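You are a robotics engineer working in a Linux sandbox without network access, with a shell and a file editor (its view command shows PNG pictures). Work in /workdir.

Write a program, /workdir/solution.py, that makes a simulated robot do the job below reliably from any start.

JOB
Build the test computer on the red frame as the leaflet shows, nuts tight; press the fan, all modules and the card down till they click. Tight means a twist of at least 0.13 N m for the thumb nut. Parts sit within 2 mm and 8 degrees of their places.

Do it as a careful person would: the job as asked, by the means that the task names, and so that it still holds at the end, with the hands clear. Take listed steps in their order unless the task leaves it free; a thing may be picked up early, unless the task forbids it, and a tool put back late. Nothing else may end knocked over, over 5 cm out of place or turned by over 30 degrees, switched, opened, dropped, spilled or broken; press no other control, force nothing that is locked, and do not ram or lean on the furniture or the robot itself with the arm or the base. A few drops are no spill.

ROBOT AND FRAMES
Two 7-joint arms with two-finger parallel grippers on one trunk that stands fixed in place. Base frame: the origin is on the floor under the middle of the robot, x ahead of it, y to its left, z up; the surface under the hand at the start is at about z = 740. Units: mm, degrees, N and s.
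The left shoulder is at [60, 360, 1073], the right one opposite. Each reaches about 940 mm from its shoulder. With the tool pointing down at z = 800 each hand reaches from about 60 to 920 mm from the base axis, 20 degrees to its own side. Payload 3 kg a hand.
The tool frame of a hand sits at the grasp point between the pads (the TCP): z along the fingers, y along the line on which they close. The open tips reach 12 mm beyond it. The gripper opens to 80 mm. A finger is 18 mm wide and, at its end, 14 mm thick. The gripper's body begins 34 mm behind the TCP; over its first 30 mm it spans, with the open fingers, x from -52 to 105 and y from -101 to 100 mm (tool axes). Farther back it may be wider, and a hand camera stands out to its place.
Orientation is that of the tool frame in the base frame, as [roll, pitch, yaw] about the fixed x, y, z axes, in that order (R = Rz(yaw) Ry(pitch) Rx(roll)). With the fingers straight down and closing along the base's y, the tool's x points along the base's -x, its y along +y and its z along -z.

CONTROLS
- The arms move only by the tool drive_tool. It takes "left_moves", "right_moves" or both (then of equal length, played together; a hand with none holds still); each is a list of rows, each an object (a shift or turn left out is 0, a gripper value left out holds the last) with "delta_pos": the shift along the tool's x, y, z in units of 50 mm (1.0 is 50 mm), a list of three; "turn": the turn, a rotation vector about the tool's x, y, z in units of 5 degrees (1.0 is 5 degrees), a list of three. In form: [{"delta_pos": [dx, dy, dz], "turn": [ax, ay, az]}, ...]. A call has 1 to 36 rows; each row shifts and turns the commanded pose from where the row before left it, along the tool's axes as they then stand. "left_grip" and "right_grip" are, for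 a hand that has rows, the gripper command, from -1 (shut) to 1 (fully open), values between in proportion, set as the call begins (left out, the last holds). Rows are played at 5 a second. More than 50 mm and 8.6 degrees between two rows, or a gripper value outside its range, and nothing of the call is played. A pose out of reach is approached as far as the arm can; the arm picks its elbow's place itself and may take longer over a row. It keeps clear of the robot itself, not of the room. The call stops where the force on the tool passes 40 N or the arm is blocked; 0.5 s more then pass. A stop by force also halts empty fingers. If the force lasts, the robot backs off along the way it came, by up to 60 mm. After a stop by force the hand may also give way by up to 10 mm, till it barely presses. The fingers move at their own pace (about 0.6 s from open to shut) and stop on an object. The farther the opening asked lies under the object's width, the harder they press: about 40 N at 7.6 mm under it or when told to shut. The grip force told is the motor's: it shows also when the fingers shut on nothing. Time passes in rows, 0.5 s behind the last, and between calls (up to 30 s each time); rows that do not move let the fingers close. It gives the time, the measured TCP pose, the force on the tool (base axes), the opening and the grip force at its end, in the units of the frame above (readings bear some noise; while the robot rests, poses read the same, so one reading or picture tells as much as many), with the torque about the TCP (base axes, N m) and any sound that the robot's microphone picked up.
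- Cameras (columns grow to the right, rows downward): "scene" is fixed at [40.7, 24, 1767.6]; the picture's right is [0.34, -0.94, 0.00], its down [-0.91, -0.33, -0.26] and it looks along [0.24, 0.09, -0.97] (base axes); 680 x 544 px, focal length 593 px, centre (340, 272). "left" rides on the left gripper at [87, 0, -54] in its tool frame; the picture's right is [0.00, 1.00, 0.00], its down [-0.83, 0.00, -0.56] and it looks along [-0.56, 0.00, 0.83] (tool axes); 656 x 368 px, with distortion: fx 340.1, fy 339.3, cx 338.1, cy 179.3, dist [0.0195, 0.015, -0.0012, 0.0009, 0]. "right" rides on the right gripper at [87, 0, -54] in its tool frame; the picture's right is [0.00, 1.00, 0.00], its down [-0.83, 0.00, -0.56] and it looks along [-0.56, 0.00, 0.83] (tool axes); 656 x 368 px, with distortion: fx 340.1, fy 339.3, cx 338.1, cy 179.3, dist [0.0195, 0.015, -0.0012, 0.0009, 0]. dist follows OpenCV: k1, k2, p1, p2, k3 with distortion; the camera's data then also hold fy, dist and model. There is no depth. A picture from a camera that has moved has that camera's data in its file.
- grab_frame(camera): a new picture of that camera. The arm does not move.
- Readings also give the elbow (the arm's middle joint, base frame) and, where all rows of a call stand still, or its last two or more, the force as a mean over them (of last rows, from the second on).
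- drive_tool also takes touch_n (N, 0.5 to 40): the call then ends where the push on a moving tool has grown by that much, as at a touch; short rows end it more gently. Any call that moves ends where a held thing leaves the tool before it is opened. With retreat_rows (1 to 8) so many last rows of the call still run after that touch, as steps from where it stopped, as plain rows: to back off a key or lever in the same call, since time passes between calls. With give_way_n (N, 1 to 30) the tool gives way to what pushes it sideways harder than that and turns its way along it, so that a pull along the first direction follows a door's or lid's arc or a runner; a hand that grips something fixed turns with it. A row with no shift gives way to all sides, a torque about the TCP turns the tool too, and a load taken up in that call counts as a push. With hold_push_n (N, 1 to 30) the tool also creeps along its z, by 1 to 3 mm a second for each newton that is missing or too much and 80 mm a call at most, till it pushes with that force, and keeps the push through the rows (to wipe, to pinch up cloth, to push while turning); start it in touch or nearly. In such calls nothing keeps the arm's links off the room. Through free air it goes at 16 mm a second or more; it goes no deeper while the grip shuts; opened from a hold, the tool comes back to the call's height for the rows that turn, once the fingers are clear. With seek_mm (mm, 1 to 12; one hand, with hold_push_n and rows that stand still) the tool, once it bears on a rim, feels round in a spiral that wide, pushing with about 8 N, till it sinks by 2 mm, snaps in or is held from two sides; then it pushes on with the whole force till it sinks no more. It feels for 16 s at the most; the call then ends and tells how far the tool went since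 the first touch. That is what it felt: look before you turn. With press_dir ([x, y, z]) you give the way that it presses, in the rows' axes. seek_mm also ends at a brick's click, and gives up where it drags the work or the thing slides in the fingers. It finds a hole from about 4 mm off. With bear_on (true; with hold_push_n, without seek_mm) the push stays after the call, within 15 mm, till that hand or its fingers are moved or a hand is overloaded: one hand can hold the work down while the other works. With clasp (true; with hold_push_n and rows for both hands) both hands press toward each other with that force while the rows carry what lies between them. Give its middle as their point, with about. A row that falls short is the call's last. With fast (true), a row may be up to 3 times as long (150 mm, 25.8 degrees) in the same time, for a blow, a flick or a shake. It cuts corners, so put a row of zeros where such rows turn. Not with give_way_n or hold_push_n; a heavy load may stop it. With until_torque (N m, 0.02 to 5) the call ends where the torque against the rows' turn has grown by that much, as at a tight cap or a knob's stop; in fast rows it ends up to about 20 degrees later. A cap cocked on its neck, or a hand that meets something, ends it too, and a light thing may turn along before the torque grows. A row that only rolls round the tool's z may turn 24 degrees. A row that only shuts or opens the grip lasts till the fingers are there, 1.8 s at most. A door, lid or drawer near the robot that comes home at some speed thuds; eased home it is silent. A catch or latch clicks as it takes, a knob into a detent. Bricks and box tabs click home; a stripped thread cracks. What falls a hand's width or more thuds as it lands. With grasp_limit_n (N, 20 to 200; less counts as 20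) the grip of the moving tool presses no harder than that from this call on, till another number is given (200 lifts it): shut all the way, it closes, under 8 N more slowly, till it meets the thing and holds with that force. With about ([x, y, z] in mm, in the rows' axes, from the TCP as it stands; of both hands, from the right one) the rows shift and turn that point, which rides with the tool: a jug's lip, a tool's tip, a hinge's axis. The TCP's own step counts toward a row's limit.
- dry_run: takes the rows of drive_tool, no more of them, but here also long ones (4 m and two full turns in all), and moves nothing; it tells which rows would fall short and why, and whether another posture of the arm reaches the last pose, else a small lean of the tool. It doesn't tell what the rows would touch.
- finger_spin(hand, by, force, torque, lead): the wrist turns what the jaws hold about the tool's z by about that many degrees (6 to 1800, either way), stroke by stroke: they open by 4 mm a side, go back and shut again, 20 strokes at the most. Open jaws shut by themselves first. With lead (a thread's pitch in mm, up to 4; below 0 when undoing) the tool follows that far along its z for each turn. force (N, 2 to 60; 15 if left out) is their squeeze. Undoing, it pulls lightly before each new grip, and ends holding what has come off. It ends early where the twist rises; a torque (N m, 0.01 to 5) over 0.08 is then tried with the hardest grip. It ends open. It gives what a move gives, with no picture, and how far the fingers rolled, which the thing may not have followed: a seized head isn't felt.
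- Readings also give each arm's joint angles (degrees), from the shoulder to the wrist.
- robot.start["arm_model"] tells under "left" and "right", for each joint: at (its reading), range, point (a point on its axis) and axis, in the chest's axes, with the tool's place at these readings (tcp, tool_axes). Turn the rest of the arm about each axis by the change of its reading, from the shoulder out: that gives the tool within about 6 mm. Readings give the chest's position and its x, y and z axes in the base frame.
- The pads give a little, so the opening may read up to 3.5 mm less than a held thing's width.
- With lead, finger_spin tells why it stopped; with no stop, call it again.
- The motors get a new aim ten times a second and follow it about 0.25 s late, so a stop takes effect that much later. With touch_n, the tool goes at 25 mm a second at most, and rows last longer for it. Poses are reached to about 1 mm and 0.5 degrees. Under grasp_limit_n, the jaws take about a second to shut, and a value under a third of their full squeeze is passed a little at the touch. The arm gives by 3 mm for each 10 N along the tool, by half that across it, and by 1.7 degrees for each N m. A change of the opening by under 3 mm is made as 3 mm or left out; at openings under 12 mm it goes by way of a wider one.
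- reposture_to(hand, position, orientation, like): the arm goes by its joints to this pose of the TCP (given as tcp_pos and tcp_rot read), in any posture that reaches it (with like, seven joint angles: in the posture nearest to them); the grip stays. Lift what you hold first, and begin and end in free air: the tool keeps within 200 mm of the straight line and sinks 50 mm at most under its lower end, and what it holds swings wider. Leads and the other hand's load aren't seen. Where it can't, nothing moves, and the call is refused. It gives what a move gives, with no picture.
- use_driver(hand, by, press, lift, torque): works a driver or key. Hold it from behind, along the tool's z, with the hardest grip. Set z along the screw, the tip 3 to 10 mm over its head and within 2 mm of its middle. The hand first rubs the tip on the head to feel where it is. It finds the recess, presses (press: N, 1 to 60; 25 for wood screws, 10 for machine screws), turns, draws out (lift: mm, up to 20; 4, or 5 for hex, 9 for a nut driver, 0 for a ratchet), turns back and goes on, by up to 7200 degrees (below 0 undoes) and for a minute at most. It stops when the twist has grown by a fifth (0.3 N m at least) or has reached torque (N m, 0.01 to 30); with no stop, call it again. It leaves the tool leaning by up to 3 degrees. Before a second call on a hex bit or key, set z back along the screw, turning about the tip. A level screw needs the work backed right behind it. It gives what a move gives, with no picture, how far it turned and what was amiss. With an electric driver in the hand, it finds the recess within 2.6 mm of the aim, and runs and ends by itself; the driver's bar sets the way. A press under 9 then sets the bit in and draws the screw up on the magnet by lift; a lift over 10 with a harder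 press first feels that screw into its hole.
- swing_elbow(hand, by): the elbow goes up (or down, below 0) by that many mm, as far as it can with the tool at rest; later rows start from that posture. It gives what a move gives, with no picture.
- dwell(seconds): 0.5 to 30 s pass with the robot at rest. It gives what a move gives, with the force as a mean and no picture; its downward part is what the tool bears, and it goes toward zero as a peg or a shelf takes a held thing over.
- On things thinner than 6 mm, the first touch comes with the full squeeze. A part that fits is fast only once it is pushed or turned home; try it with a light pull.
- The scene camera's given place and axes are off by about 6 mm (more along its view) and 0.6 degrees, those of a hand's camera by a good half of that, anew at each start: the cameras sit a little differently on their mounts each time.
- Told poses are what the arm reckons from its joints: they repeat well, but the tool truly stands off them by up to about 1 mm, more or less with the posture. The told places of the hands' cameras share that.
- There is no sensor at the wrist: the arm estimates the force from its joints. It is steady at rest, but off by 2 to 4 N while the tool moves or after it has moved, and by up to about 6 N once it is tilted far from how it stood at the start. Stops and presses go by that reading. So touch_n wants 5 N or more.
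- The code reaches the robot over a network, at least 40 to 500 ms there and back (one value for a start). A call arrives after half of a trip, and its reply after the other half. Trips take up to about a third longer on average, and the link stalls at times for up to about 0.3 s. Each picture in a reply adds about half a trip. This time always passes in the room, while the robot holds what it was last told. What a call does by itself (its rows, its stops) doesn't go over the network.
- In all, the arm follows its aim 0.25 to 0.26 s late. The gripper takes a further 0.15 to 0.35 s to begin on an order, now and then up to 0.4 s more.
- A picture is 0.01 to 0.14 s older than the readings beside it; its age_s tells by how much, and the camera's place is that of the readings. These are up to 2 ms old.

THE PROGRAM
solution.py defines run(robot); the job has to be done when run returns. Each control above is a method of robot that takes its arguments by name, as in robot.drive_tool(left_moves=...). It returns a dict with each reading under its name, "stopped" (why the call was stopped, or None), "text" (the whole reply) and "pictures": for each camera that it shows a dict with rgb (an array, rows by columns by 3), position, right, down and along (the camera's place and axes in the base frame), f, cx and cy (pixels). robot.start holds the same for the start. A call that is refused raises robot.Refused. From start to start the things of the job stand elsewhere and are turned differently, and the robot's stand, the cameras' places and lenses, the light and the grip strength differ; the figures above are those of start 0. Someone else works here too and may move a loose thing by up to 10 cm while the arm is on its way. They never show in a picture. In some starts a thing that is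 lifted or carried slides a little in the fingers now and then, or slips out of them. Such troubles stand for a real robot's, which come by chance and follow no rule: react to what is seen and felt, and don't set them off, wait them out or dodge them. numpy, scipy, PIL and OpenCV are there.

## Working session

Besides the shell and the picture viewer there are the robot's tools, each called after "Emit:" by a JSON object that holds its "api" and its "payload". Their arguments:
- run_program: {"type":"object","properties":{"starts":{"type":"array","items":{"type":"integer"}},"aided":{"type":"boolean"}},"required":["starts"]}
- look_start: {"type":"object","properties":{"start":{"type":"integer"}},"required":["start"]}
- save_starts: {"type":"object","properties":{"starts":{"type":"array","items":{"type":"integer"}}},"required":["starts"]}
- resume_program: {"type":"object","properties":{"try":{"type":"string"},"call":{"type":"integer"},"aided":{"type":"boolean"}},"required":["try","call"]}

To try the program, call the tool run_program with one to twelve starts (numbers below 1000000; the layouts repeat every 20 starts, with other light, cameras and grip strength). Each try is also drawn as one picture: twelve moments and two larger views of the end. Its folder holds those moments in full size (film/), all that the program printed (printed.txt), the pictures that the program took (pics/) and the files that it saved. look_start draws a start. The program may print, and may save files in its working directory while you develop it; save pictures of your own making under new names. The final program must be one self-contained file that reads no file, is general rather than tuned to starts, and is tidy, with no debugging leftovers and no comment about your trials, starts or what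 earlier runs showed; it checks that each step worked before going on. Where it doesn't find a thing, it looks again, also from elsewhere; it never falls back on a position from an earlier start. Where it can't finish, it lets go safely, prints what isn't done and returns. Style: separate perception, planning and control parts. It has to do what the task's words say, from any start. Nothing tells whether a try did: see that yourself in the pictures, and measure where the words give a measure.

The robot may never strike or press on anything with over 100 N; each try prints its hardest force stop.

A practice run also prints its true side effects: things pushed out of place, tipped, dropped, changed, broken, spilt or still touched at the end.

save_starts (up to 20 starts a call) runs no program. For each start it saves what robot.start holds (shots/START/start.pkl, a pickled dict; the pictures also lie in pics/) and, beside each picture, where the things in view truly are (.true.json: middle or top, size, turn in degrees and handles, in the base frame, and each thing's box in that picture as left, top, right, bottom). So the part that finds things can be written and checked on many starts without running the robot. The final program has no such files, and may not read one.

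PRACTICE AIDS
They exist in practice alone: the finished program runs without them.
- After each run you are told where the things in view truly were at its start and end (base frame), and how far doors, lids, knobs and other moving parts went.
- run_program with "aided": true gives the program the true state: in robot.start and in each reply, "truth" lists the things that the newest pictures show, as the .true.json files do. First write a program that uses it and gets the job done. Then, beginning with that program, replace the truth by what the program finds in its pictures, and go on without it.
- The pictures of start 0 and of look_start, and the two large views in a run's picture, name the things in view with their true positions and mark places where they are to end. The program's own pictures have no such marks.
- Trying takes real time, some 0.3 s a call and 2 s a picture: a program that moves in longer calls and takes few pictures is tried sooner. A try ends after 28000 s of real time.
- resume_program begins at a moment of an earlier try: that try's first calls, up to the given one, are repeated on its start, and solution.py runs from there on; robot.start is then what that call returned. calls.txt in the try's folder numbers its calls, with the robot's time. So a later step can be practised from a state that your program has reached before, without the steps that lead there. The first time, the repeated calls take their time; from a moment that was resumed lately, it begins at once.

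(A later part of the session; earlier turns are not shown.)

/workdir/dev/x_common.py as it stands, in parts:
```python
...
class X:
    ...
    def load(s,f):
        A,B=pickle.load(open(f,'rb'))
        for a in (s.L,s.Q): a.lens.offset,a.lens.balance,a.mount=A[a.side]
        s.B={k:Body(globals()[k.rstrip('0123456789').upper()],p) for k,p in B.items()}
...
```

```bash
cd /workdir && cat src/30_vision.py src/50_kinematics.py src/60_arm.py
```

```text
# ----------------------------------------------------------------------------
# Perception, first part: pictures, and fitting shapes to their edges
# ----------------------------------------------------------------------------

EDGE_NOISE = 0.5  # pixels
MODEL_ERROR = 0.2  # mm


class Lens:
    """What is learnt about one hand camera: its offset from the told place, and its colour balance."""

    def __init__(self):
        self.offset = np.eye(4)
        self.balance = np.ones(3)


class Shot:
    """A picture with its camera, and the bodies that rode on the hand when it was taken."""

    def __init__(self, picture, lens, riders=()):
        self.lens, self.riders = lens, list(riders)
        self.raw = cv2.GaussianBlur(np.asarray(picture["rgb"])[..., :3].astype(np.float32) / 255, (0, 0), 0.6)
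        self.size = np.array(self.raw.shape[1::-1])
        self.told = frame_from(picture["down"], picture["along"], picture["position"])
        self.focal = np.array([picture["f"], picture.get("fy", picture["f"])], float)
        self.centre = np.array([picture["cx"], picture["cy"]], float)
        self.distortion = np.array(picture.get("dist", np.zeros(5)), float)

    def seen_from_tool(self):
        """The same shot with the tool's axes in place of the base's."""
        shot = copy.copy(self)
        shot.told, shot.tool = inverse(self.tool) @ self.told, np.eye(4)
        shot.riders = [Body(rider.shape, inverse(self.tool) @ rider.pose) for rider in self.riders]
        return shot

    @property
    def pose(self):
        return self.told @ self.lens.offset

    @property
    def eye(self):
        return self.pose[:3, 3]

    def project(self, points):
        """Pixels of points in the base frame; what lies behind the camera falls far outside."""
        local = apply(inverse(self.pose), points)
        flat = np.clip(local[..., :2] / np.maximum(local[..., 2:], 1e-3), -3, 3)
        x, y, square = flat[..., 0], flat[..., 1], (flat ** 2).sum(-1)
        k1, k2, p1, p2, k3 = self.distortion
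        gain = 1 + square * (k1 + square * (k2 + square * k3))
        bent = np.stack([x * gain + 2 * p1 * x * y + p2 * (square + 2 * x * x),
                         y * gain + 2 * p2 * x * y + p1 * (square + 2 * y * y)], -1)
        return np.where(local[..., 2:] > 20, bent * self.focal + self.centre, -1e4)

    def rays(self, pixels):
        """Directions in the base frame, scaled to a depth of 1."""
        flat = cv2.undistortPoints(((np.asarray(pixels, float) - self.centre) / self.focal).reshape(-1, 1, 2),
                                   np.eye(3), self.distortion).reshape(-1, 2)
        return np.c_[flat, np.ones(len(flat))] @ self.pose[:3, :3].T

    def inside(self, pixels, border=2):
        return ((pixels >= border) & (pixels <= self.size - 1 - border)).all(-1)

    def colours(self, pixels):
        """Balanced colours at an (n, m, 2) array of pixels."""
        pixels = pixels.astype(np.float32)
        return self.lens.balance.astype(np.float32) * cv2.remap(
            self.raw, pixels[..., 0], pixels[..., 1], cv2.INTER_LINEAR, borderMode=cv2.BORDER_REPLICATE)


def tint(colours):
    """log(R/G), log(B/G) and brightness."""
    logs = np.log(colours + 0.03)
    return np.stack([logs[..., 0] - logs[..., 1], logs[..., 2] - logs[..., 1], colours.max(-1)], -1)


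def likeness(tints, material):
    """From 0 to 1: how well tints suit a material (a name, or indices with -1 for anything)."""
    if isinstance(material, str):
        material = MATERIAL_NAMES.index(material)
    ranges = np.array([*MATERIALS.values(), [(-9, 9)] * 3])[material]
    outside = np.maximum(np.maximum(ranges[..., 0] - tints, tints - ranges[..., 1]), 0) / (0.1, 0.14, 0.07)
    return 1 / (1 + (outside ** 2).sum(-1))


def first_hit(bodies, eye, rays):
    """What rays meet first among the bodies: depth, and a row of body, solid, face and material (-1: nothing)."""
    depth, what = np.full(len(rays), np.inf), np.full((len(rays), 4), -1)
    direction = unit(rays)
    for number, body in enumerate(bodies):
        to_body = body.middle - eye
        rows = np.flatnonzero(to_body @ to_body - (direction @ to_body) ** 2 < body.shape.radius ** 2)
        if len(rows):
            distance, solid, face = body.cast(eye, rays[rows])
            nearer = distance < depth[rows]
            depth[rows[nearer]] = distance[nearer]
            what[rows[nearer]] = np.c_[np.full(len(rows), number), solid, face, body.shape.material[solid]][nearer]
    return depth, what


class Trace:
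    """The edges of a body that one shot should show, and where the picture has them."""

    def __init__(self, shot, body, others):
        self.shot, self.body = shot, body
        eye, scene = shot.eye, [body] + [other for other in others if other is not body]
        local, tangent, source = body.shape.edges(apply(inverse(body.pose), eye))
        rays = apply(body.pose, local) - eye
        across = np.cross(rays, tangent @ body.pose[:3, :3].T)
        length = np.linalg.norm(rays, axis=1)
        keep = shot.inside(shot.project(eye + rays), 5) & (np.linalg.norm(across, axis=1) > 0.25 * length)
        local, rays, length, source = local[keep], rays[keep], length[keep], source[keep]
        across = unit(across[keep]) * length[:, None] / shot.focal[0]
        depth, what = map(np.array, zip(*[first_hit(scene, eye, rays + s * across) for s in (-0.15, 0.15)]))
        behind = (depth - 1) * length
        own = (what[..., 0] == 0) & ((np.abs(behind) < 1) | (what[..., 1] == source[:, 0]) & (what[..., 2] == 3))
        own &= behind > -3
        flush = own.all(0) & (what[0, :, 2:] == what[1, :, 2:]).all(1)
        keep = own.any(0) & ~(~own & (behind < -1)).any(0) & ~flush
        self.local, self.source, rays, across = local[keep], source[keep], rays[keep], across[keep]
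        near = what[:, keep, 3]
        self.materials = np.array([first_hit(scene, eye, rays + s * across)[1][:, 3] for s in (-2.2, 2.2)])
        # A crease within one material shows faintly; an edge with another close beside it is read less exactly.
        self.worth = np.where(near[0] == near[1], 0.35, 1.0) * np.where((near == self.materials).all(0), 1.0, 0.4)
        self.variance = EDGE_NOISE ** 2 + self.source[:, 4] * (MODEL_ERROR * shot.focal[0] / length[keep]) ** 2
        self.normal = unit(shot.project(eye + rays + across) - shot.project(eye + rays))
        self.target, self.weight = np.zeros(len(rays)), np.zeros(len(rays))

    def sweep(self, reach):
        """Finds the one shift in the picture that suits all edges best, and tells how well (0 to 1)."""
        if not len(self.local):
            return 0.0
        pixels = self.shot.project(apply(self.body.pose, self.local))
        steps = np.arange(-(reach // 1.5), reach // 1.5 + 1) * 1.5
        shifts = np.stack(np.meshgrid(steps, steps), -1).reshape(-1, 2)
        shifts = shifts[np.linalg.norm(shifts, axis=1) <= reach]
        few = slice(None, None, len(pixels) // 120 + 1)
        places = pixels[few, None] + shifts
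        sides = [self.shot.colours(places + s * self.normal[few, None]) for s in (-2.0, 2.0)]
        tints = [tint(side) for side in sides]
        strength = np.linalg.norm(sides[0] - sides[1], axis=2) / ((tints[0] + tints[1])[..., 2] / 2 + 0.15)
        first, second = self.materials[:, few, None]
        score = likeness(tints[0], first) * likeness(tints[1], second) * strength ** 2 / (strength ** 2 + 0.15 ** 2)
        total = self.worth[few] @ (score * self.shot.inside(places)) / (self.worth[few].sum() + 3)
        best = (total * (1 - 0.15 * (shifts ** 2).sum(1) / reach ** 2)).argmax()
        self.target, self.weight = ((pixels + shifts[best]) * self.normal).sum(1), self.worth * total[best]
        return float(total[best])

    def search(self, reach):
        """Finds the best edge within reach pixels of each point; over a long reach they all go together."""
        if reach > 8 or not len(self.local):
            self.sweep(reach)
            return
        pixels = self.shot.project(apply(self.body.pose, self.local))
        steps = np.arange(-2 * reach - 5, 2 * reach + 6) / 2
        line = pixels[:, None] + steps[:, None] * self.normal[:, None]
        along = (self.normal[:, ::-1] * (-1, 1))[:, None]
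        colours = sum(self.shot.colours(line + s * along) for s in (-1.2, 0, 1.2)) / 3
        tints = tint(colours)
        slope = np.linalg.norm(colours[:, 2:] - colours[:, :-2], axis=2)[:, 3:-3]
        before, peak, after = slope[:, :-2], slope[:, 1:-1], slope[:, 2:]
        first, second = self.materials[:, :, None]
        suits = likeness(tints[:, :-10], first) * likeness(tints[:, 10:], second)
        swapped = likeness(tints[:, :-10], second) * likeness(tints[:, 10:], first)
        suits = suits * np.where(first == second, 1, 1 - 0.5 * swapped / np.maximum(suits, swapped))
        strength = peak / (tints[:, 5:-5, 2] + 0.1)
        score = suits * strength ** 2 / (strength ** 2 + 0.06 ** 2) * ((peak >= before) & (peak > after))
        score = score * self.shot.inside(line[:, 5:-5], 3) * np.where(first == second, 1, 2)
        best = (score * np.exp(-(steps[5:-5] / reach) ** 2)).argmax(1)
        rows = np.arange(len(best))
        a, b, c = before[rows, best], peak[rows, best], after[rows, best]
        fine = np.clip((a - c) / np.minimum(a - 2 * b + c, -1e-6) / 4, -0.25, 0.25)
        self.target = (pixels * self.normal).sum(1) + steps[5:-5][best] + fine
        self.weight = self.worth * np.minimum(score[rows, best], 1)

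    def errors(self):
        """Pixels from each edge point to its edge, and how these shrink as the point moves."""
        points, pose = apply(self.body.pose, self.local), self.shot.pose
        seen = apply(inverse(pose), points)
        slope = np.c_[self.normal, -(self.normal * seen[:, :2]).sum(1) / seen[:, 2]]
        slope = (slope * self.shot.focal[0] / seen[:, 2:]) @ pose[:3, :3].T
        return self.target - (self.shot.project(points) * self.normal).sum(1), slope, points


def levers(slope, points, origin):
    """How pixels change with a shift (mm) and a turn (degrees) about the origin."""
    return np.c_[slope, np.radians(np.cross(points - origin, slope))]


def robust_weights(trace, errors, scale):
    return trace.weight / (1 + (errors / scale) ** 2) ** 2 / trace.variance


def agreement(traces):
    """The share of the expected edges that the pictures show within a pixel."""
    found = sum((trace.weight * np.exp(-trace.errors()[0] ** 2)).sum() for trace in traces)
    return found / (sum(trace.worth.sum() for trace in traces) + 5)


def fit(body, shots, freedom, others=(), reaches=(8, 4, 2, 2), axes=None):
    """Moves a body till its edges lie on those in the shots, and returns their agreement.

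    freedom tells how far it may be off (three shifts, three turns), in the base's axes or in those of axes.
    """
    basis = np.kron(np.eye(2), np.eye(3) if axes is None else axes[:3, :3].T)
    prior = basis.T @ np.diag(1 / np.maximum(freedom, 1e-3) ** 2) @ basis
    start, traces = body.pose, []
    for reach in reaches:
        traces = [Trace(shot, body, [*others, *shot.riders]) for shot in shots]
        for trace in traces:
            trace.search(reach)
        for scale in (reach, reach / 2, max(reach / 3, 0.8)):
            matrix, vector = prior.copy(), prior @ difference(start, body.pose)
            for trace in traces:
                errors, slope, points = trace.errors()
                rows = levers(slope, points, body.pose[:3, 3])
                weighted = rows.T * robust_weights(trace, errors, scale)
                matrix += weighted @ rows
                vector += weighted @ errors
            body.pose = nudged(body.pose, np.linalg.solve(matrix, vector))
    return agreement(traces)


def calibrate(lens, shots, level):
    """Finds a hand camera's offset from the open fingers and from a level body that several shots show."""
    prior = np.diag(1 / np.array([3, 3, 3, 0.4, 0.4, 0.4, 10, 10, 10, 0.01, 0.01, 10]) ** 2)
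    start = level.pose
    for reach in (30, 6, 3, 2, 2):
        traces = [Trace(shot, level, shot.riders) for shot in shots]
        traces += [Trace(shot, Body(face, shot.tool), []) for shot in shots for face in FINGER_FACES]
        for trace in traces:
            trace.search(reach)
        for scale in (reach, reach / 2, max(reach / 3, 0.8)):
            matrix, vector = prior.copy(), prior @ np.r_[difference(np.eye(4), lens.offset), difference(start, level.pose)]
            for trace in traces:
                errors, slope, points = trace.errors()
                rows = np.c_[-levers(slope, points, trace.shot.eye) @ np.kron(np.eye(2), trace.shot.told[:3, :3]),
                             levers(slope, points, level.pose[:3, 3]) * (trace.body is level)]
                weighted = rows.T * robust_weights(trace, errors, scale) * (1 if trace.body is level else 4)
                matrix += weighted @ rows
                vector += weighted @ errors
            step = np.linalg.solve(matrix, vector)
            lens.offset, level.pose = nudged(lens.offset, step[:6]), nudged(level.pose, step[6:])
    return agreement(traces[:len(shots)]), agreement(traces[len(shots):])
# ----------------------------------------------------------------------------
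# Planning, first part: what the arms can reach
# ----------------------------------------------------------------------------

def spins(axis, angles):
    """Rotation matrices about one axis, for an array of angles in radians."""
    cross = np.cross(np.eye(3), axis)
    angles = np.asarray(angles, float)[..., None, None]
    return np.eye(3) + np.sin(angles) * cross + (1 - np.cos(angles)) * (cross @ cross)


def spun(matrices, vectors):
    return np.einsum("...ij,...j->...i", matrices, vectors)


def undone(matrices):
    return np.swapaxes(matrices, -1, -2)


def angle_about(axis, a, b):
    return np.arctan2(np.cross(a, b) @ axis, (a * b).sum(-1) - (a @ axis) * (b @ axis))


def two_spins(first, second, a, b, branch):
    """The angles about two axes that bring a to b, and whether there are any."""
    a, b = np.broadcast_arrays(a, b)
    dot, normal = first @ second, np.cross(first, second)
    p = (dot * (a @ second) - b @ first) / (dot * dot - 1)
    q = (dot * (b @ first) - a @ second) / (dot * dot - 1)
    rest = ((a * a).sum(-1) - p * p - q * q - 2 * p * q * dot) / (normal @ normal)
    between = np.outer(p, first) + np.outer(q, second) + np.outer(branch * np.sqrt(np.maximum(rest, 0)), normal)
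    return angle_about(first, between, b), angle_about(second, a, between), rest > 0


class Kinematics:
    """A seven-joint arm whose first three axes meet in the shoulder."""

    def __init__(self, model, chest):
        self.rest = np.array(model["at"], float)
        self.low, self.high = np.array(model["range"], float).T
        self.low[3] = max(self.low[3], 35)  # a nearly straight elbow is hard to bend again
        self.points, self.axes = apply(chest, model["point"]), unit(model["axis"]) @ chest[:3, :3].T
        self.tool = chest @ frame_from(*model["tool_axes"][1:], model["tcp"])
        self.shoulder = self.points[0]

    def joints(self, angles):
        """A point on each joint's axis, for rows of joint angles."""
        angles = np.radians(angles - self.rest)
        rotation, offset, points = np.eye(3), np.zeros(angles.shape[:-1] + (3,)), []
        for i in range(7):
            points.append(spun(rotation, self.points[i]) + offset)
            rotation = rotation @ spins(self.axes[i], angles[..., i])
            offset = points[-1] - spun(rotation, self.points[i])
        return np.stack(points, -2)

    def solutions(self, tool):
        """Rows of joint angles that give this tool pose, one for every few degrees of the last joint."""
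        axes, shoulder, elbow, wrist = self.axes, self.shoulder, self.points[3], self.points[4]
        last = np.radians(np.arange(self.low[6], self.high[6], 2.0) - self.rest[6])
        motion = tool @ inverse(self.tool)
        hand = motion[:3, :3] @ spins(axes[6], -last)
        goal = apply(motion, self.points[6]) + spun(hand, wrist - self.points[6])
        fore, upper = (v - axes[3] * (axes[3] @ v) for v in (wrist - elbow, shoulder - elbow))
        span = ((goal - shoulder) ** 2).sum(1) - (axes[3] @ (wrist - shoulder)) ** 2
        cosine = (fore @ fore + upper @ upper - span) / (2 * np.linalg.norm(fore) * np.linalg.norm(upper))
        near = np.abs(cosine) < 1
        last, hand, goal = last[near], hand[near], goal[near]
        bend = angle_about(axes[3], fore, upper) - np.arccos(cosine[near])
        a = spun(undone(hand), shoulder - goal)
        b = spun(spins(axes[3], -bend), shoulder - elbow) + elbow - wrist
        rows = []
        for wrist_branch in (1, -1):
            fifth, sixth, exists = two_spins(axes[4], axes[5], a, b, wrist_branch)
            arm = hand @ undone(spins(axes[3], bend) @ spins(axes[4], fifth) @ spins(axes[5], sixth))
            for shoulder_branch in (1, -1):
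                first, second, _ = two_spins(axes[0], axes[1], axes[2], spun(arm, axes[2]), shoulder_branch)
                left_over = undone(spins(axes[0], first) @ spins(axes[1], second)) @ arm
                third = angle_about(axes[2], axes[1], spun(left_over, axes[1]))
                rows.append(np.c_[first, second, third, bend, fifth, sixth, last][exists])
        middle = (self.low + self.high) / 2
        return wrapped(np.degrees(np.concatenate(rows)) + self.rest - middle) + middle

    def posture(self, tool):
        """The best joint angles for a tool pose, elbow up, and their ease (below 0: out of reach)."""
        angles = self.solutions(tool)
        margin = np.minimum(angles - self.low, self.high - angles).min(1)
        usable = (margin > 1) & (np.abs(angles[:, 4]) < 100) & (np.abs(angles[:, 2]) < 70)
        usable &= self.joints(angles)[:, 3, 2] > self.shoulder[2]
        if not usable.any():
            return None, -1.0
        ease = np.where(usable, np.minimum(margin, 10) + 0.1 * (70 - np.abs(angles[:, 2])), -1)
        return angles[ease.argmax()], float(ease.max())
# ----------------------------------------------------------------------------
# Control: one arm, its gripper and its camera
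# ----------------------------------------------------------------------------

class Trouble(Exception):
    """A step did not go as planned."""


class Arm:
    def __init__(self, robot, side, readings):
        self.robot, self.side, self.readings = robot, side, readings
        chest = frame_from(*readings["chest axes"][1:], readings["chest position"])
        self.kinematics = Kinematics(readings["arm_model"][side], chest)
        self.lens = Lens()
        self.mount = inverse(self.pose) @ Shot(readings["pictures"][side], self.lens).told

    def reading(self, name):
        return np.array(self.readings[f"{self.side}_{name}"], float)

    @property
    def pose(self):
        pose = shift(*self.reading("tcp_pos"))
        pose[:3, :3] = Rotation.from_euler("xyz", self.reading("tcp_rot"), degrees=True).as_matrix()
        return pose

    @property
    def gap(self):
        return float(self.reading("finger_gap"))

    def call(self, control, **arguments):
        try:
            reply = getattr(self.robot, control)(**arguments)
        except self.robot.Refused as refusal:
            raise Trouble(f"{control} was refused: {refusal}") from refusal
        self.readings.update(reply)
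        return reply

    def drive(self, rows, gap=None, **options):
        if gap is not None:
            options[f"{self.side}_grip"] = float(np.clip(gap / 40 - 1, -1, 1))
        return self.call("drive_tool", **{f"{self.side}_moves": rows}, **options)

    def rows_to(self, goal, stride=40.0):
        """Rows along a straight line from where the tool stands."""
        start, step = self.pose, difference(goal, self.pose)
        count = int(max(np.linalg.norm(step[:3]) / stride, np.linalg.norm(step[3:]) / 7)) + 1
        poses = [nudged(start, step * i / count) for i in range(count + 1)]
        moves = [inverse(a) @ b for a, b in zip(poses, poses[1:])]
        return [{"delta_pos": (move[:3, 3] / 50).tolist(), "turn": (rotation_vector(move) / 5).tolist()}
                for move in moves]

    def glide(self, goal, stride=40.0, **options):
        """Goes straight to a pose, and tells whether nothing stopped the tool."""
        rows = self.rows_to(goal, stride) + [{}]
        return not any(self.drive(rows[i:i + 36], **options)["stopped"] for i in range(0, len(rows), 36))

    def settle(self, goal, within=0.35):
        """Corrects the pose in small steps, as the joints stick a little."""
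        for _ in range(6):
            error = difference(goal, self.pose)
            across = np.linalg.norm((error[:3] @ goal[:3, :3])[:2])
            if across < within and np.linalg.norm(error[:3]) < 1.0 and np.linalg.norm(error[3:]) < 0.6:
                return
            large = np.linalg.norm(error[:3]) > 1.5 or np.linalg.norm(error[3:]) > 1.0
            self.glide(nudged(self.pose, error * (1.0 if large else 0.6)))
            within += 0.04

    def swing(self, goal):
        """Goes by the joints to a pose in free air, ending in its best posture."""
        angles, _ = self.kinematics.posture(goal)
        if angles is None:
            raise Trouble("a pose is out of reach")
        reply = self.call("reposture_to", hand=self.side, position=goal[:3, 3].tolist(), like=angles.tolist(),
                          orientation=Rotation.from_matrix(goal[:3, :3]).as_euler("xyz", degrees=True).tolist())
        return not reply["stopped"]

    def set_gap(self, gap, **options):
        self.drive([{}], gap=gap, **options)

    def look(self):
        picture = self.call("grab_frame", camera=self.side)["pictures"][self.side]
        shot = Shot(picture, self.lens)
        shot.tool = shot.told @ inverse(self.mount)
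        shot.riders = [Body(fingers(self.gap), shot.tool)]
        return shot
```

```bash
cd /workdir && cat dev/x_common.py dev/tools.py dev/build.sh dev/dm.py dev/mont.py; cat /tmp/x3.py; ls runs runs/013_start6 | head -80
```

```text
import pickle
LOG=open('log.txt','w')
np.set_printoptions(precision=2,suppress=True,linewidth=170)
def log(*a): print(*a,file=LOG,flush=True)
def viewpose(arm,target,yaw,dist,pitch):
    T=turn('z',yaw)@turn('y',pitch)@DOWN
    C=T@arm.mount
    return placed(T,np.array(target)-C[:3,2]*dist-C[:3,3])
from PIL import Image
def draw(shot,bodies,others=(),zoom=(640,420),pad=25,reach=2):
    T=[Trace(shot,b,list(others)+list(bodies)+shot.riders) for b in bodies]
    px=np.concatenate([shot.project(apply(t.body.pose,t.local)) for t in T])
    if len(px): lo=np.maximum(px.min(0)-pad,0).astype(int);hi=np.minimum(px.max(0)+pad,shot.size).astype(int)
    else: lo,hi=np.zeros(2,int),shot.size
    zoom=min(zoom[0]/(hi-lo)[0],zoom[1]/(hi-lo)[1])
    im=(np.clip(shot.raw*shot.lens.balance,0,1)**0.75*255).astype('uint8')[lo[1]:hi[1],lo[0]:hi[0]]
    im=cv2.resize(im,None,fx=zoom,fy=zoom,interpolation=cv2.INTER_CUBIC)
    for t in T:
        if not len(t.local): continue
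        t.search(reach);e=t.errors()[0];p=(shot.project(apply(t.body.pose,t.local))-lo+0.5)*zoom-0.5
        for q,ee,w,wo in zip(p,e,t.weight,t.worth):
            cv2.circle(im,(int(round(q[0])),int(round(q[1]))),1,(0,255,0) if abs(ee)<1 and w>0.3*wo else (255,0,255),-1 if wo>0.5 else 1)
    return im
NS=[0]
def show(tag,shot,bodies,others=(),**k):
    NS[0]+=1;Image.fromarray(draw(shot,bodies,others,**k)).save('d%03d_%s.png'%(NS[0],tag))
class Count:
    def __init__(s,r,x): s.r,s.x=r,x;s.start=r.start;s.Refused=r.Refused
    def __getattr__(s,n):
        s.x.n+=1;return getattr(s.r,n)
class X:
    def __init__(s,robot):
        s.n=0;robot=Count(robot,s);s.R=dict(robot.start);s.robot=robot;s.L=Arm(robot,'left',s.R);s.Q=Arm(robot,'right',s.R);s.B={}
    def save(s,name):
        pickle.dump(({a.side:(a.lens.offset,a.lens.balance,a.mount) for a in (s.L,s.Q)},{k:b.pose for k,b in s.B.items()}),open(name+'.pkl','wb'));log('saved',name,s.R['clock'],'call',s.n)
    def load(s,f):
        A,B=pickle.load(open(f,'rb'))
        for a in (s.L,s.Q): a.lens.offset,a.lens.balance,a.mount=A[a.side]
        s.B={k:Body(globals()[k.rstrip('0123456789').upper()],p) for k,p in B.items()}
    def truth(s,name,near=None):
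        t=[x for x in s.R['truth'] if x['name']==name]
        if near is not None: t.sort(key=lambda x:np.linalg.norm(np.array(x['centre'][:2])-near[:2]))
        return t
    def calib(s,a,c):
        S=[];sg=-1 if a.side=='left' else 1
        for yaw,dist,pitch in ((0,330,30),(80*sg,240,10),(-60*sg,240,10)):
            a.swing(viewpose(a,c,yaw,dist,pitch));S.append(a.look())
        F=Body(FRAME,shift(c[0],c[1]+28,758)@turn('z',-90))
        pts=apply(F.pose,[(u,v,-10) for u in np.arange(-150,200,10.) for v in (-125,-115,-105)]);cs=[]
        for h in S:
            px=h.project(pts);px=px[h.inside(px,5)&(px[:,1]<260)]
            if len(px): cs.append(h.colours(px[None])[0])
        a.lens.balance=0.45/np.median(np.concatenate(cs),0)
        log('calib',calibrate(a.lens,S,F),difference(a.lens.offset,np.eye(4)),F.pose[:3,3]);s.B['frame']=F
    def travel(s,a,T,z=880):
        P=a.pose
        if P[2,3]<z-5: a.glide(placed(P,(*P[:2,3],z)))
        a.swing(placed(T,(*T[:2,3],max(z,T[2,3]))))
        if T[2,3]<z: a.glide(T)
    def others(s): return list(s.B.values())
    def pick(s,a,key,grip,opening,free=(6,6,1.5,1,1,5),up=55,tname=None,**kw):
        b=s.B[key];s.travel(a,shift(0,0,up)@b.pose@grip);S=[a.look()]
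        if tname:
            t=s.truth(tname,b.pose[:3,3])
            if t and 10<np.linalg.norm(np.array(t[0]['centre'][:2])-b.middle[:2])<105:
                b.pose=shift(*(np.array(t[0]['centre'])-b.middle))@b.pose;log('moved');s.travel(a,shift(0,0,up)@b.pose@grip);S=[a.look()]
        p0=b.pose;g=fit(b,S,np.array(free,float),s.others(),(20,5,3,2));log(key,'fit1 %.2f'%g,difference(b.pose,p0),b.pose[:3,3]);show(key,S[0],[b],s.others())
        if abs(a.gap-opening)>3: a.set_gap(opening)
        a.glide(shift(0,0,14)@b.pose@grip);S.append(a.look())
        p0=b.pose;g=fit(b,S,np.array([2,2,1.5,1,1,2.]),s.others(),(5,3,2));log(key,'fit2 %.2f'%g,difference(b.pose,p0),b.pose[:3,3]);show(key,S[1],[b],s.others())
        ok=a.glide(b.pose@grip,stride=5,touch_n=8);a.settle(b.pose@grip,0.5)
        log(' at grip',ok,difference(a.pose,b.pose@grip),a.reading('force'))
        before=inverse(a.pose)@b.pose
        a.set_gap(0,**kw);log(' closed',a.gap,a.reading('finger_force'),a.reading('force'),difference(a.pose,b.pose@grip),s.R['clock'])
        if a.gap<1 and tname:
            a.set_gap(opening);a.glide(shift(0,0,130)@a.pose);a.look();t=s.truth(tname,b.pose[:3,3]);log('EMPTY',t[:1])
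            b.pose=shift(*(np.array(t[0]['centre'])-b.middle))@b.pose
            return s.pick(a,key,grip,opening,free,up,tname,**kw)
        s.held=Body(b.shape,inverse(a.pose)@b.pose);del s.B[key];s.key=key
        s.inhand(a,a.look(),'closed')
        a.glide(shift(0,0,25)@a.pose,stride=6);log(' lifted',a.gap,a.reading('force'))
    def inhand(s,a,shot,tag,free=(0.7,0.7,0.3,0.7,1.5,1)):
        h=shot.seen_from_tool();p0=s.held.pose;g=fit(s.held,[h],np.array(free),[],(5,3,2))
        log(' inhand',tag,'%.2f'%g,difference(s.held.pose,p0),s.held.pose[:3,3]);show(s.key+'_'+tag,h,[s.held])
    def hover(s,a,base,seat,low,high=55,z=880,free=(.7,.7,.7,.1,.1,.2)):
        T=lambda up:shift(0,0,up)@base.pose@seat@inverse(s.held.pose)
        s.travel(a,T(high),z);S=[]
        for up in (high,low):
            if up!=high: a.glide(T(up),stride=20)
            S.append(a.look());s.inhand(a,S[-1],'hover%d'%up)
            S[-1].riders.append(Body(s.held.shape,S[-1].tool@s.held.pose))
            p0=base.pose;g=fit(base,S,np.array(free),s.others(),(4,2,2));log(' base %.2f'%g,difference(base.pose,p0))
        show(s.key+'_base',S[-1],[base],s.others(),zoom=(980,550))
        a.settle(T(low));log(' settled',difference(a.pose,T(low)),a.reading('force'))
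        return T(0)
    def down(s,a,T,over=1.0,stride=3,**kw):
        P=a.pose;a.drive(a.rows_to(shift(0,0,T[2,3]-over-P[2,3])@P,stride),**kw);s.tell(a,T,'down')
    def tell(s,a,T,tag):
        log('  ',tag,difference(a.pose,T),'F',a.reading('force'),'gap',a.gap,'t',s.R['clock'],[l[:150].replace('the force on the tool changed by as much as was asked; the commanded pose now lies on the row','TOUCH')[:150] for l in s.extra()])
    def extra(s):
        return [l for l in s.R['text'].split('\n') if not l.startswith(('clock','left_','right_','chest','left joints','right joints','truth'))]
    def release(s,a,gap,up=40):
        s.B[s.key]=Body(s.held.shape,a.pose@s.held.pose)
        a.set_gap(gap);a.glide(shift(0,0,up)@a.pose,stride=15)
    def check(s,a,base,seat,tname):
        b=s.B[s.key];b.pose=base.pose@seat;h=a.look();g=fit(b,[h],np.array([1,1,3,1,1,2.]),s.others(),(6,3,2))
        log(' check %.2f'%g,difference(b.pose,base.pose@seat),[(t['centre'],t['yaw'],t['tilt'],t['foot_top_z']) for t in s.truth(tname,b.middle)[:1]]);show(s.key+'_done',h,[b],s.others())
def top(x,y,z,yaw): return shift(x,y,z)@turn('z',yaw)@DOWN
import sys,os,subprocess,glob,pickle,json,time
sys.path.insert(0,'/workdir/dev')
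subprocess.run(['/workdir/dev/build.sh','/tmp/sol.py']);sys.path.insert(0,'/tmp')
from sol import *
import sol
from geo import load_pic
from mont import mont
np.set_printoptions(precision=2,suppress=True,linewidth=170)
def draw(shot,bodies,others=(),zoom=3,pad=15,reach=2,box_=None):
    T=[Trace(shot,b,list(others)+list(bodies)+shot.riders) for b in bodies]
    px=np.concatenate([shot.project(apply(t.body.pose,t.local)) for t in T]) if T else np.zeros((0,2))
    if box_ is None:
        if len(px): lo=np.maximum(px.min(0)-pad,0).astype(int);hi=np.minimum(px.max(0)+pad,shot.size).astype(int)
        else: lo,hi=np.zeros(2,int),shot.size
    else: lo,hi=np.array(box_[:2]),np.array(box_[2:])
    if isinstance(zoom,tuple): zoom=min(zoom[0]/(hi-lo)[0],zoom[1]/(hi-lo)[1])
    im=(np.clip(shot.raw*shot.lens.balance,0,1)**0.75*255).astype('uint8')[lo[1]:hi[1],lo[0]:hi[0]]
    im=cv2.resize(im,None,fx=zoom,fy=zoom,interpolation=cv2.INTER_CUBIC)
    for t in T:
        if not len(t.local): continue
        t.search(reach);e=t.errors()[0];p=(shot.project(apply(t.body.pose,t.local))-lo+0.5)*zoom-0.5
        for q,ee,w,wo in zip(p,e,t.weight,t.worth):
            good=abs(ee)<1 and w>0.3*wo
            cv2.circle(im,(int(round(q[0])),int(round(q[1]))),1,(0,255,0) if good else (255,0,255),-1 if wo>0.5 else 1)
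    return im
def ba_shots(pk,keys=None):
    C=pickle.load(open(pk,'rb'));out={};L=Lens()
    for k,c in C.items():
        out[k]=Shot(dict(rgb=c.rgb,position=c.p,down=c.R[1],along=c.R[2],f=c.K[0,0],fy=c.K[1,1],cx=c.K[0,2],cy=c.K[1,2],dist=c.dist),L)
        out[k].riders=[Body(Shape(box((-200,200),(23.5,60),(90,91),'hole',False)),out[k].pose)]
    return out
def refine(body,shots,others=(),rounds=3,reach=3,names=None,sig=1.0):
    """fits every face of every solid; prints the results"""
    S=body.shape;n=len(S.low);lo0,hi0=S.low.copy(),S.high.copy()
    for it in range(rounds):
        T=[Trace(s,body,list(others)+s.riders) for s in shots];[t.search(reach if it<rounds-1 else 2) for t in T]
        A=[];E=[];W=[]
        for t in T:
            if not len(t.local): continue
            e,g,P=t.errors();g=g@body.pose[:3,:3];i=t.source[:,0].astype(int);f=t.source[:,1:4]
            J=np.zeros((len(e),n,2,3));r=np.arange(len(e));J[r,i,0]=g*(1-f);J[r,i,1]=g*f
            A.append(J.reshape(len(e),-1));E.append(e);W.append(t.weight)
        A,E,W=np.concatenate(A),np.concatenate(E),np.concatenate(W)
        cur=np.stack([S.low-lo0,S.high-hi0],1).ravel();x=np.zeros(n*6)
        for sc in (3,2,1,0.8):
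            w=W/(1+((E-A@x)/sc)**2)**2/0.64;H=(A.T*w)@A+np.eye(n*6)/sig**2
            x=np.linalg.solve(H,(A.T*w)@E-cur/sig**2)
        x=x.reshape(n,2,3);S.low=S.low+x[:,0];S.high=S.high+x[:,1]
    sd=np.sqrt(np.diag(np.linalg.inv(H))).reshape(n,2,3)
    for i in range(n):
        if S.traced[i]:
            print(' ',i,MATERIAL_NAMES[S.material[i]],'  '.join('(%s)'%','.join('%.1f%s'%(v[i,a],'?' if sd[i,k,a]>0.25 else '') for k,v in enumerate((S.low,S.high))) for a in range(3)))
    res=S.low,S.high;S.low,S.high=lo0,hi0
    return res
MOUNT=frame_from([-0.8262,0,-0.5635],[-0.5635,0,0.8262],[86.5,0,-53.7])
def shot_of(f,lens,gap=80):
    s=Shot(load_pic(f),lens);s.tool=s.told@inverse(MOUNT);s.riders=[Body(fingers(gap),s.tool)];s.name=f.split('/')[-1][:-4];return s
def balance(lens,shots,frame):
    pts=apply(frame.pose,[(u,v,-10) for u in np.arange(-150,200,10.) for v in (-125,-115,-105)])
    cs=[]
    for s in shots:
        px=s.project(pts);px=px[s.inside(px,5)&(px[:,1]<260)]
        if len(px): cs.append(s.colours(px[None])[0])
    lens.balance=lens.balance*0.45/np.median(np.concatenate(cs),0)
def mount_of(start,side):
    s=pickle.load(open(f'/workdir/shots/{start}/start.pkl','rb'))
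    T=shift(*s[side+'_tcp_pos']);T[:3,:3]=Rotation.from_euler('xyz',s[side+'_tcp_rot'],degrees=True).as_matrix()
    return inverse(T)@Shot(s['pictures'][side],Lens()).told
def run_shots(run,side,start,gap=80,first=1):
    L=Lens();M=mount_of(start,side);S=[shot_of(f,L) for f in sorted(glob.glob(f'/workdir/runs/{run}/pics/*_{side}.png'))[first:]]
    for s in S: s.tool=s.told@inverse(M);s.riders=[Body(fingers(gap),s.tool)]
    return L,S
def last(n=1): return sorted(glob.glob('/workdir/runs/*'))[-n]
#!/bin/bash
# build.sh out [extra files]: concatenates src
cd /workdir; out=$1; shift
python3 - "$out" "$@" <<'P'
import sys,glob
fs=sorted(glob.glob('src/*.py'))+sys.argv[2:]
open(sys.argv[1],'w').write('\n\n\n'.join(open(f).read().strip('\n') for f in fs)+'\n')
P
import sys,glob,re;sys.path.insert(0,'/workdir/dev')
from mont import mont
from PIL import Image
import numpy as np
d=sys.argv[3] if len(sys.argv)>3 else sorted(glob.glob('/workdir/runs/*'))[-1]
if not d.startswith('/'): d=sorted(glob.glob('/workdir/runs/'+d+'*'))[-1]
fs=[f for f in sorted(glob.glob(d+'/d[0-9]*.png')) if re.search(sys.argv[1],f.split('/')[-1])]
cols=int(sys.argv[2]) if len(sys.argv)>2 else 4
w=1900//cols;it=[]
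for f in fs[:cols*cols+cols]:
    im=Image.open(f);s=min(w/im.width,w*0.66/im.height);it.append((np.array(im.resize((int(im.width*s),int(im.height*s)),Image.BICUBIC)),None,f.split('/')[-1][:-4]))
mont(it,'/tmp/m1.png',cols=cols,gamma=1)
import sys,numpy as np
from PIL import Image,ImageDraw
def mont(items,out,cols=3,cell=None,gamma=0.7):
    """items: (path or array, crop or None, label)"""
    ims=[]
    for it in items:
        p,b,l=(list(it)+[None,None])[:3] if isinstance(it,tuple) else (it,None,None)
        im=Image.open(p).convert('RGB') if isinstance(p,str) else Image.fromarray(p)
        if l is None and isinstance(p,str): l=p.split('/')[-1][:-4]
        if b: im=im.crop(b)
        if cell: im=im.resize(cell,Image.BICUBIC)
        if gamma!=1: im=Image.fromarray(((np.array(im)/255.)**gamma*255).astype('uint8'))
        if l: ImageDraw.Draw(im).text((3,3),str(l),fill=(255,255,0))
        ims.append(im)
    w=max(i.width for i in ims);h=max(i.height for i in ims)
    W=Image.new('RGB',(w*cols,h*((len(ims)+cols-1)//cols)))
    for k,im in enumerate(ims): W.paste(im,((k%cols)*w,(k//cols)*h))
    W.save(out)
def run(robot):
    x=X(robot);L,Q=x.L,x.Q;c=np.array([526,0,758.])
    L.swing(placed(DOWN,(350,600,1020)));x.calib(Q,c)
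    Q.swing(placed(DOWN,(350,-600,1020)));x.calib(L,c);F=x.B['frame']
    x.B['board']=Body(BOARD,shift(549,252,756.6)@turn('z',-90))
    for i,(p,h) in enumerate(zip(((422,153,754),(450,383,746),(322,216,746),(401,-111,754)),HOLES)):
        k='spacer%d'%i;x.B[k]=Body(SPACER,shift(*p))
        x.pick(L,k,top(0,0,7,0),26,free=(6,6,1.5,.1,.1,.1),tname='nylon spacer')
        seat=shift(*h,6)@turn('z',90)
        T=x.hover(L,F,seat,24)
        x.down(L,T,0,touch_n=8)
        x.release(L,24);x.check(L,F,seat,'nylon spacer');x.save(k)
    x.pick(L,'board',top(-10,9,1.5+12,90),54,free=(4,4,1,.5,.5,2))
    seat=shift(0,0,13.6)
    T=x.hover(L,F,seat,14,z=870)
    x.down(L,T,0.5,touch_n=10)
    x.release(L,54,70);x.check(L,F,seat,'blue main board');x.save('board');B=x.B['board']
    for i,(p,h) in enumerate(zip(((381,168,758),(352,-135,758),(323,-48,750)),HOLES)):
        k='nut%d'%i;x.B[k]=Body(NUT,shift(*p))
        x.pick(L,k,top(0,0,10.5,0),34,free=(6,6,1.5,.1,.1,.1),tname='thumb nut')
        seat=shift(*h,10)@turn('z',90)
        T=x.hover(L,B,seat,11)
        x.down(L,T,0,stride=2,touch_n=8);x.save(k+'_on')
        for j in range(3):
            L.call('finger_spin',hand='left',by=1800,lead=0.7,torque=0.2);x.tell(L,T,'spin');log(x.extra(),L.reading('joint angles'))
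            if 'twist' in ' '.join(x.extra()) or 'torque' in ' '.join(x.extra()): break
        x.release(L,34);x.check(L,B,seat,'thumb nut');x.save(k)
runs:
002_start0
003_start0
004_start15
004_start16
005_start9
006_start9
007_start9
008_start9
009_start6
010_start6
011_start17
011_start6
012_start6
013_start6

runs/013_start6:
board.pkl
calls.txt
d001_spacer0.png
d002_spacer0.png
d003_spacer0_closed.png
d004_spacer0_hover55.png
d005_spacer0_hover24.png
d006_spacer0_base.png
d007_spacer0_done.png
d008_spacer1.png
d009_spacer1.png
d010_spacer1_closed.png
d011_spacer1_hover55.png
d012_spacer1_hover24.png
d013_spacer1_base.png
d014_spacer1_done.png
d015_spacer2.png
d016_spacer2.png
d017_spacer2_closed.png
d018_spacer2_hover55.png
d019_spacer2_hover24.png
d020_spacer2_base.png
d021_spacer2_done.png
d022_spacer3.png
d023_spacer3.png
d024_spacer3_closed.png
d025_spacer3_hover55.png
d026_spacer3_hover24.png
d027_spacer3_base.png
d028_spacer3_done.png
d029_board.png
d030_board.png
d031_board_closed.png
d032_board_hover55.png
d033_board_hover14.png
d034_board_base.png
d035_board_done.png
d036_nut0.png
d037_nut0.png
d038_nut0_closed.png
d039_nut0_hover55.png
d040_nut0_hover11.png
d041_nut0_base.png
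d042_nut0_done.png
d043_nut1.png
d044_nut1.png
d045_nut1_closed.png
d046_nut1_hover55.png
d047_nut1_hover11.png
d048_nut1_base.png
d049_nut1_done.png
d050_nut2.png
d051_nut2.png
d052_nut2_closed.png
d053_nut2_hover55.png
d054_nut2_hover11.png
d055_nut2_base.png
d056_nut2_done.png
film
film.png
log.txt
nut0.pkl
nut0_on.pkl
```

```bash
cd /workdir && ls shots/6 shots/6/pics start0 start0/pics pics; python3 -c "
import json
t=json.load(open('shots/6/pics/000_scene.true.json'))
print(json.dumps(t)[:3500])
"
```

```text
pics:

shots/6:
pics
start.pkl

shots/6/pics:
000_left.json
000_left.png
000_left.true.json
000_right.json
000_right.png
000_right.true.json
000_scene.json
000_scene.png
000_scene.true.json

start0:
pics

start0/pics:
000_left.json
000_left.png
000_right.json
000_right.png
000_scene.json
000_scene.png
{"time_s": 0.0, "things": [{"name": "nylon spacer", "centre": [422.0, 153.0, 754.0], "size": [12.0, 12.0, 12.0], "yaw": 45.0, "tilt": 0, "foot_top_z": [748.0, 760.0], "box": [339, 364, 348, 377]}, {"name": "nylon spacer", "centre": [450.0, 383.0, 746.0], "size": [12.0, 12.0, 12.0], "yaw": -5.0, "tilt": 0, "foot_top_z": [740.0, 752.0], "box": [216, 480, 229, 499]}, {"name": "nylon spacer", "centre": [322.0, 216.0, 746.0], "size": [12.0, 12.0, 12.0], "yaw": -70.0, "tilt": 0, "foot_top_z": [740.0, 752.0], "box": [397, 417, 409, 433]}, {"name": "nylon spacer", "centre": [401.0, -111.0, 754.0], "size": [12.0, 12.0, 12.0], "yaw": 40.0, "tilt": 0, "foot_top_z": [748.0, 760.0], "box": [422, 281, 430, 292]}, {"name": "blue main board", "centre": [549.0, 252.0, 770.0], "size": [170.0, 170.0, 30.0], "yaw": -90.0, "tilt": 0, "foot_top_z": [755.0, 785.0], "box": [105, 339, 308, 450]}, {"name": "processor", "centre": [391.0, 310.0, 757.0], "size": [38.0, 38.0, 5.0], "yaw": -85.0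, "tilt": 0, "foot_top_z": [755.0, 760.0], "box": [285, 437, 333, 468]}, {"name": "alloy heat sink", "centre": [355.0, 85.0, 763.0], "size": [78.0, 50.0, 31.0], "yaw": 25.0, "tilt": 0, "foot_top_z": [748.0, 779.0], "box": [382, 330, 445, 370]}, {"name": "test drive", "centre": [566.0, -282.0, 783.0], "size": [7.0, 100.0, 70.0], "yaw": -90.0, "tilt": 0, "foot_top_z": [748.0, 818.0], "box": [342, 195, 396, 232]}, {"name": "clock cell", "centre": [516.0, -325.0, 758.0], "size": [20.0, 3.0, 20.0], "yaw": 0.0, "tilt": 2, "foot_top_z": [748.0, 768.0], "box": [397, 221, 408, 227]}, {"name": "thumb nut", "centre": [322.0, -294.0, 749.0], "size": [20.0, 20.0, 15.0], "yaw": -103.0, "tilt": 90, "foot_top_z": [736.0, 762.0], "box": [498, 248, 510, 261]}, {"name": "thumb nut", "centre": [323.0, -48.0, 747.0], "size": [20.0, 20.0, 15.0], "yaw": -51.0, "tilt": 0, "foot_top_z": [740.0, 755.0], "box": [458, 310, 473, 325]}, {"name": "thumb nut", "centre": [381.0, 168.0, 755.0], "size": [20.0, 20.0, 15.0], "yaw": 143.0, "tilt": 0, "foot_top_z": [748.0, 763.0], "box": [361, 373, 379, 391]}, {"name": "thumb nut", "centre": [352.0, -135.0, 755.0], "size": [20.0, 20.0, 15.0], "yaw": -147.0, "tilt": 0, "foot_top_z": [748.0, 763.0], "box": [455, 278, 469, 291]}, {"name": "cooler fan", "centre": [637.0, -345.0, 757.0], "size": [50.0, 50.0, 15.0], "yaw": -5.0, "tilt": 15, "foot_top_z": [743.0, 771.0], "box": [328, 208, 342, 219]}, {"name": "green memory module", "centre": [561.0, -180.0, 764.0], "size": [133.0, 6.0, 32.0], "yaw": 0.0, "tilt": 0, "foot_top_z": [748.0, 780.0], "box": [312, 233, 385, 256]}, {"name": "green memory module", "centre": [561.0, -226.0, 764.0], "size": [133.0, 6.0, 32.0], "yaw": 0.0, "tilt": 0, "foot_top_z": [748.0, 780.0], "box": [324, 224, 395, 245]}]}
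```

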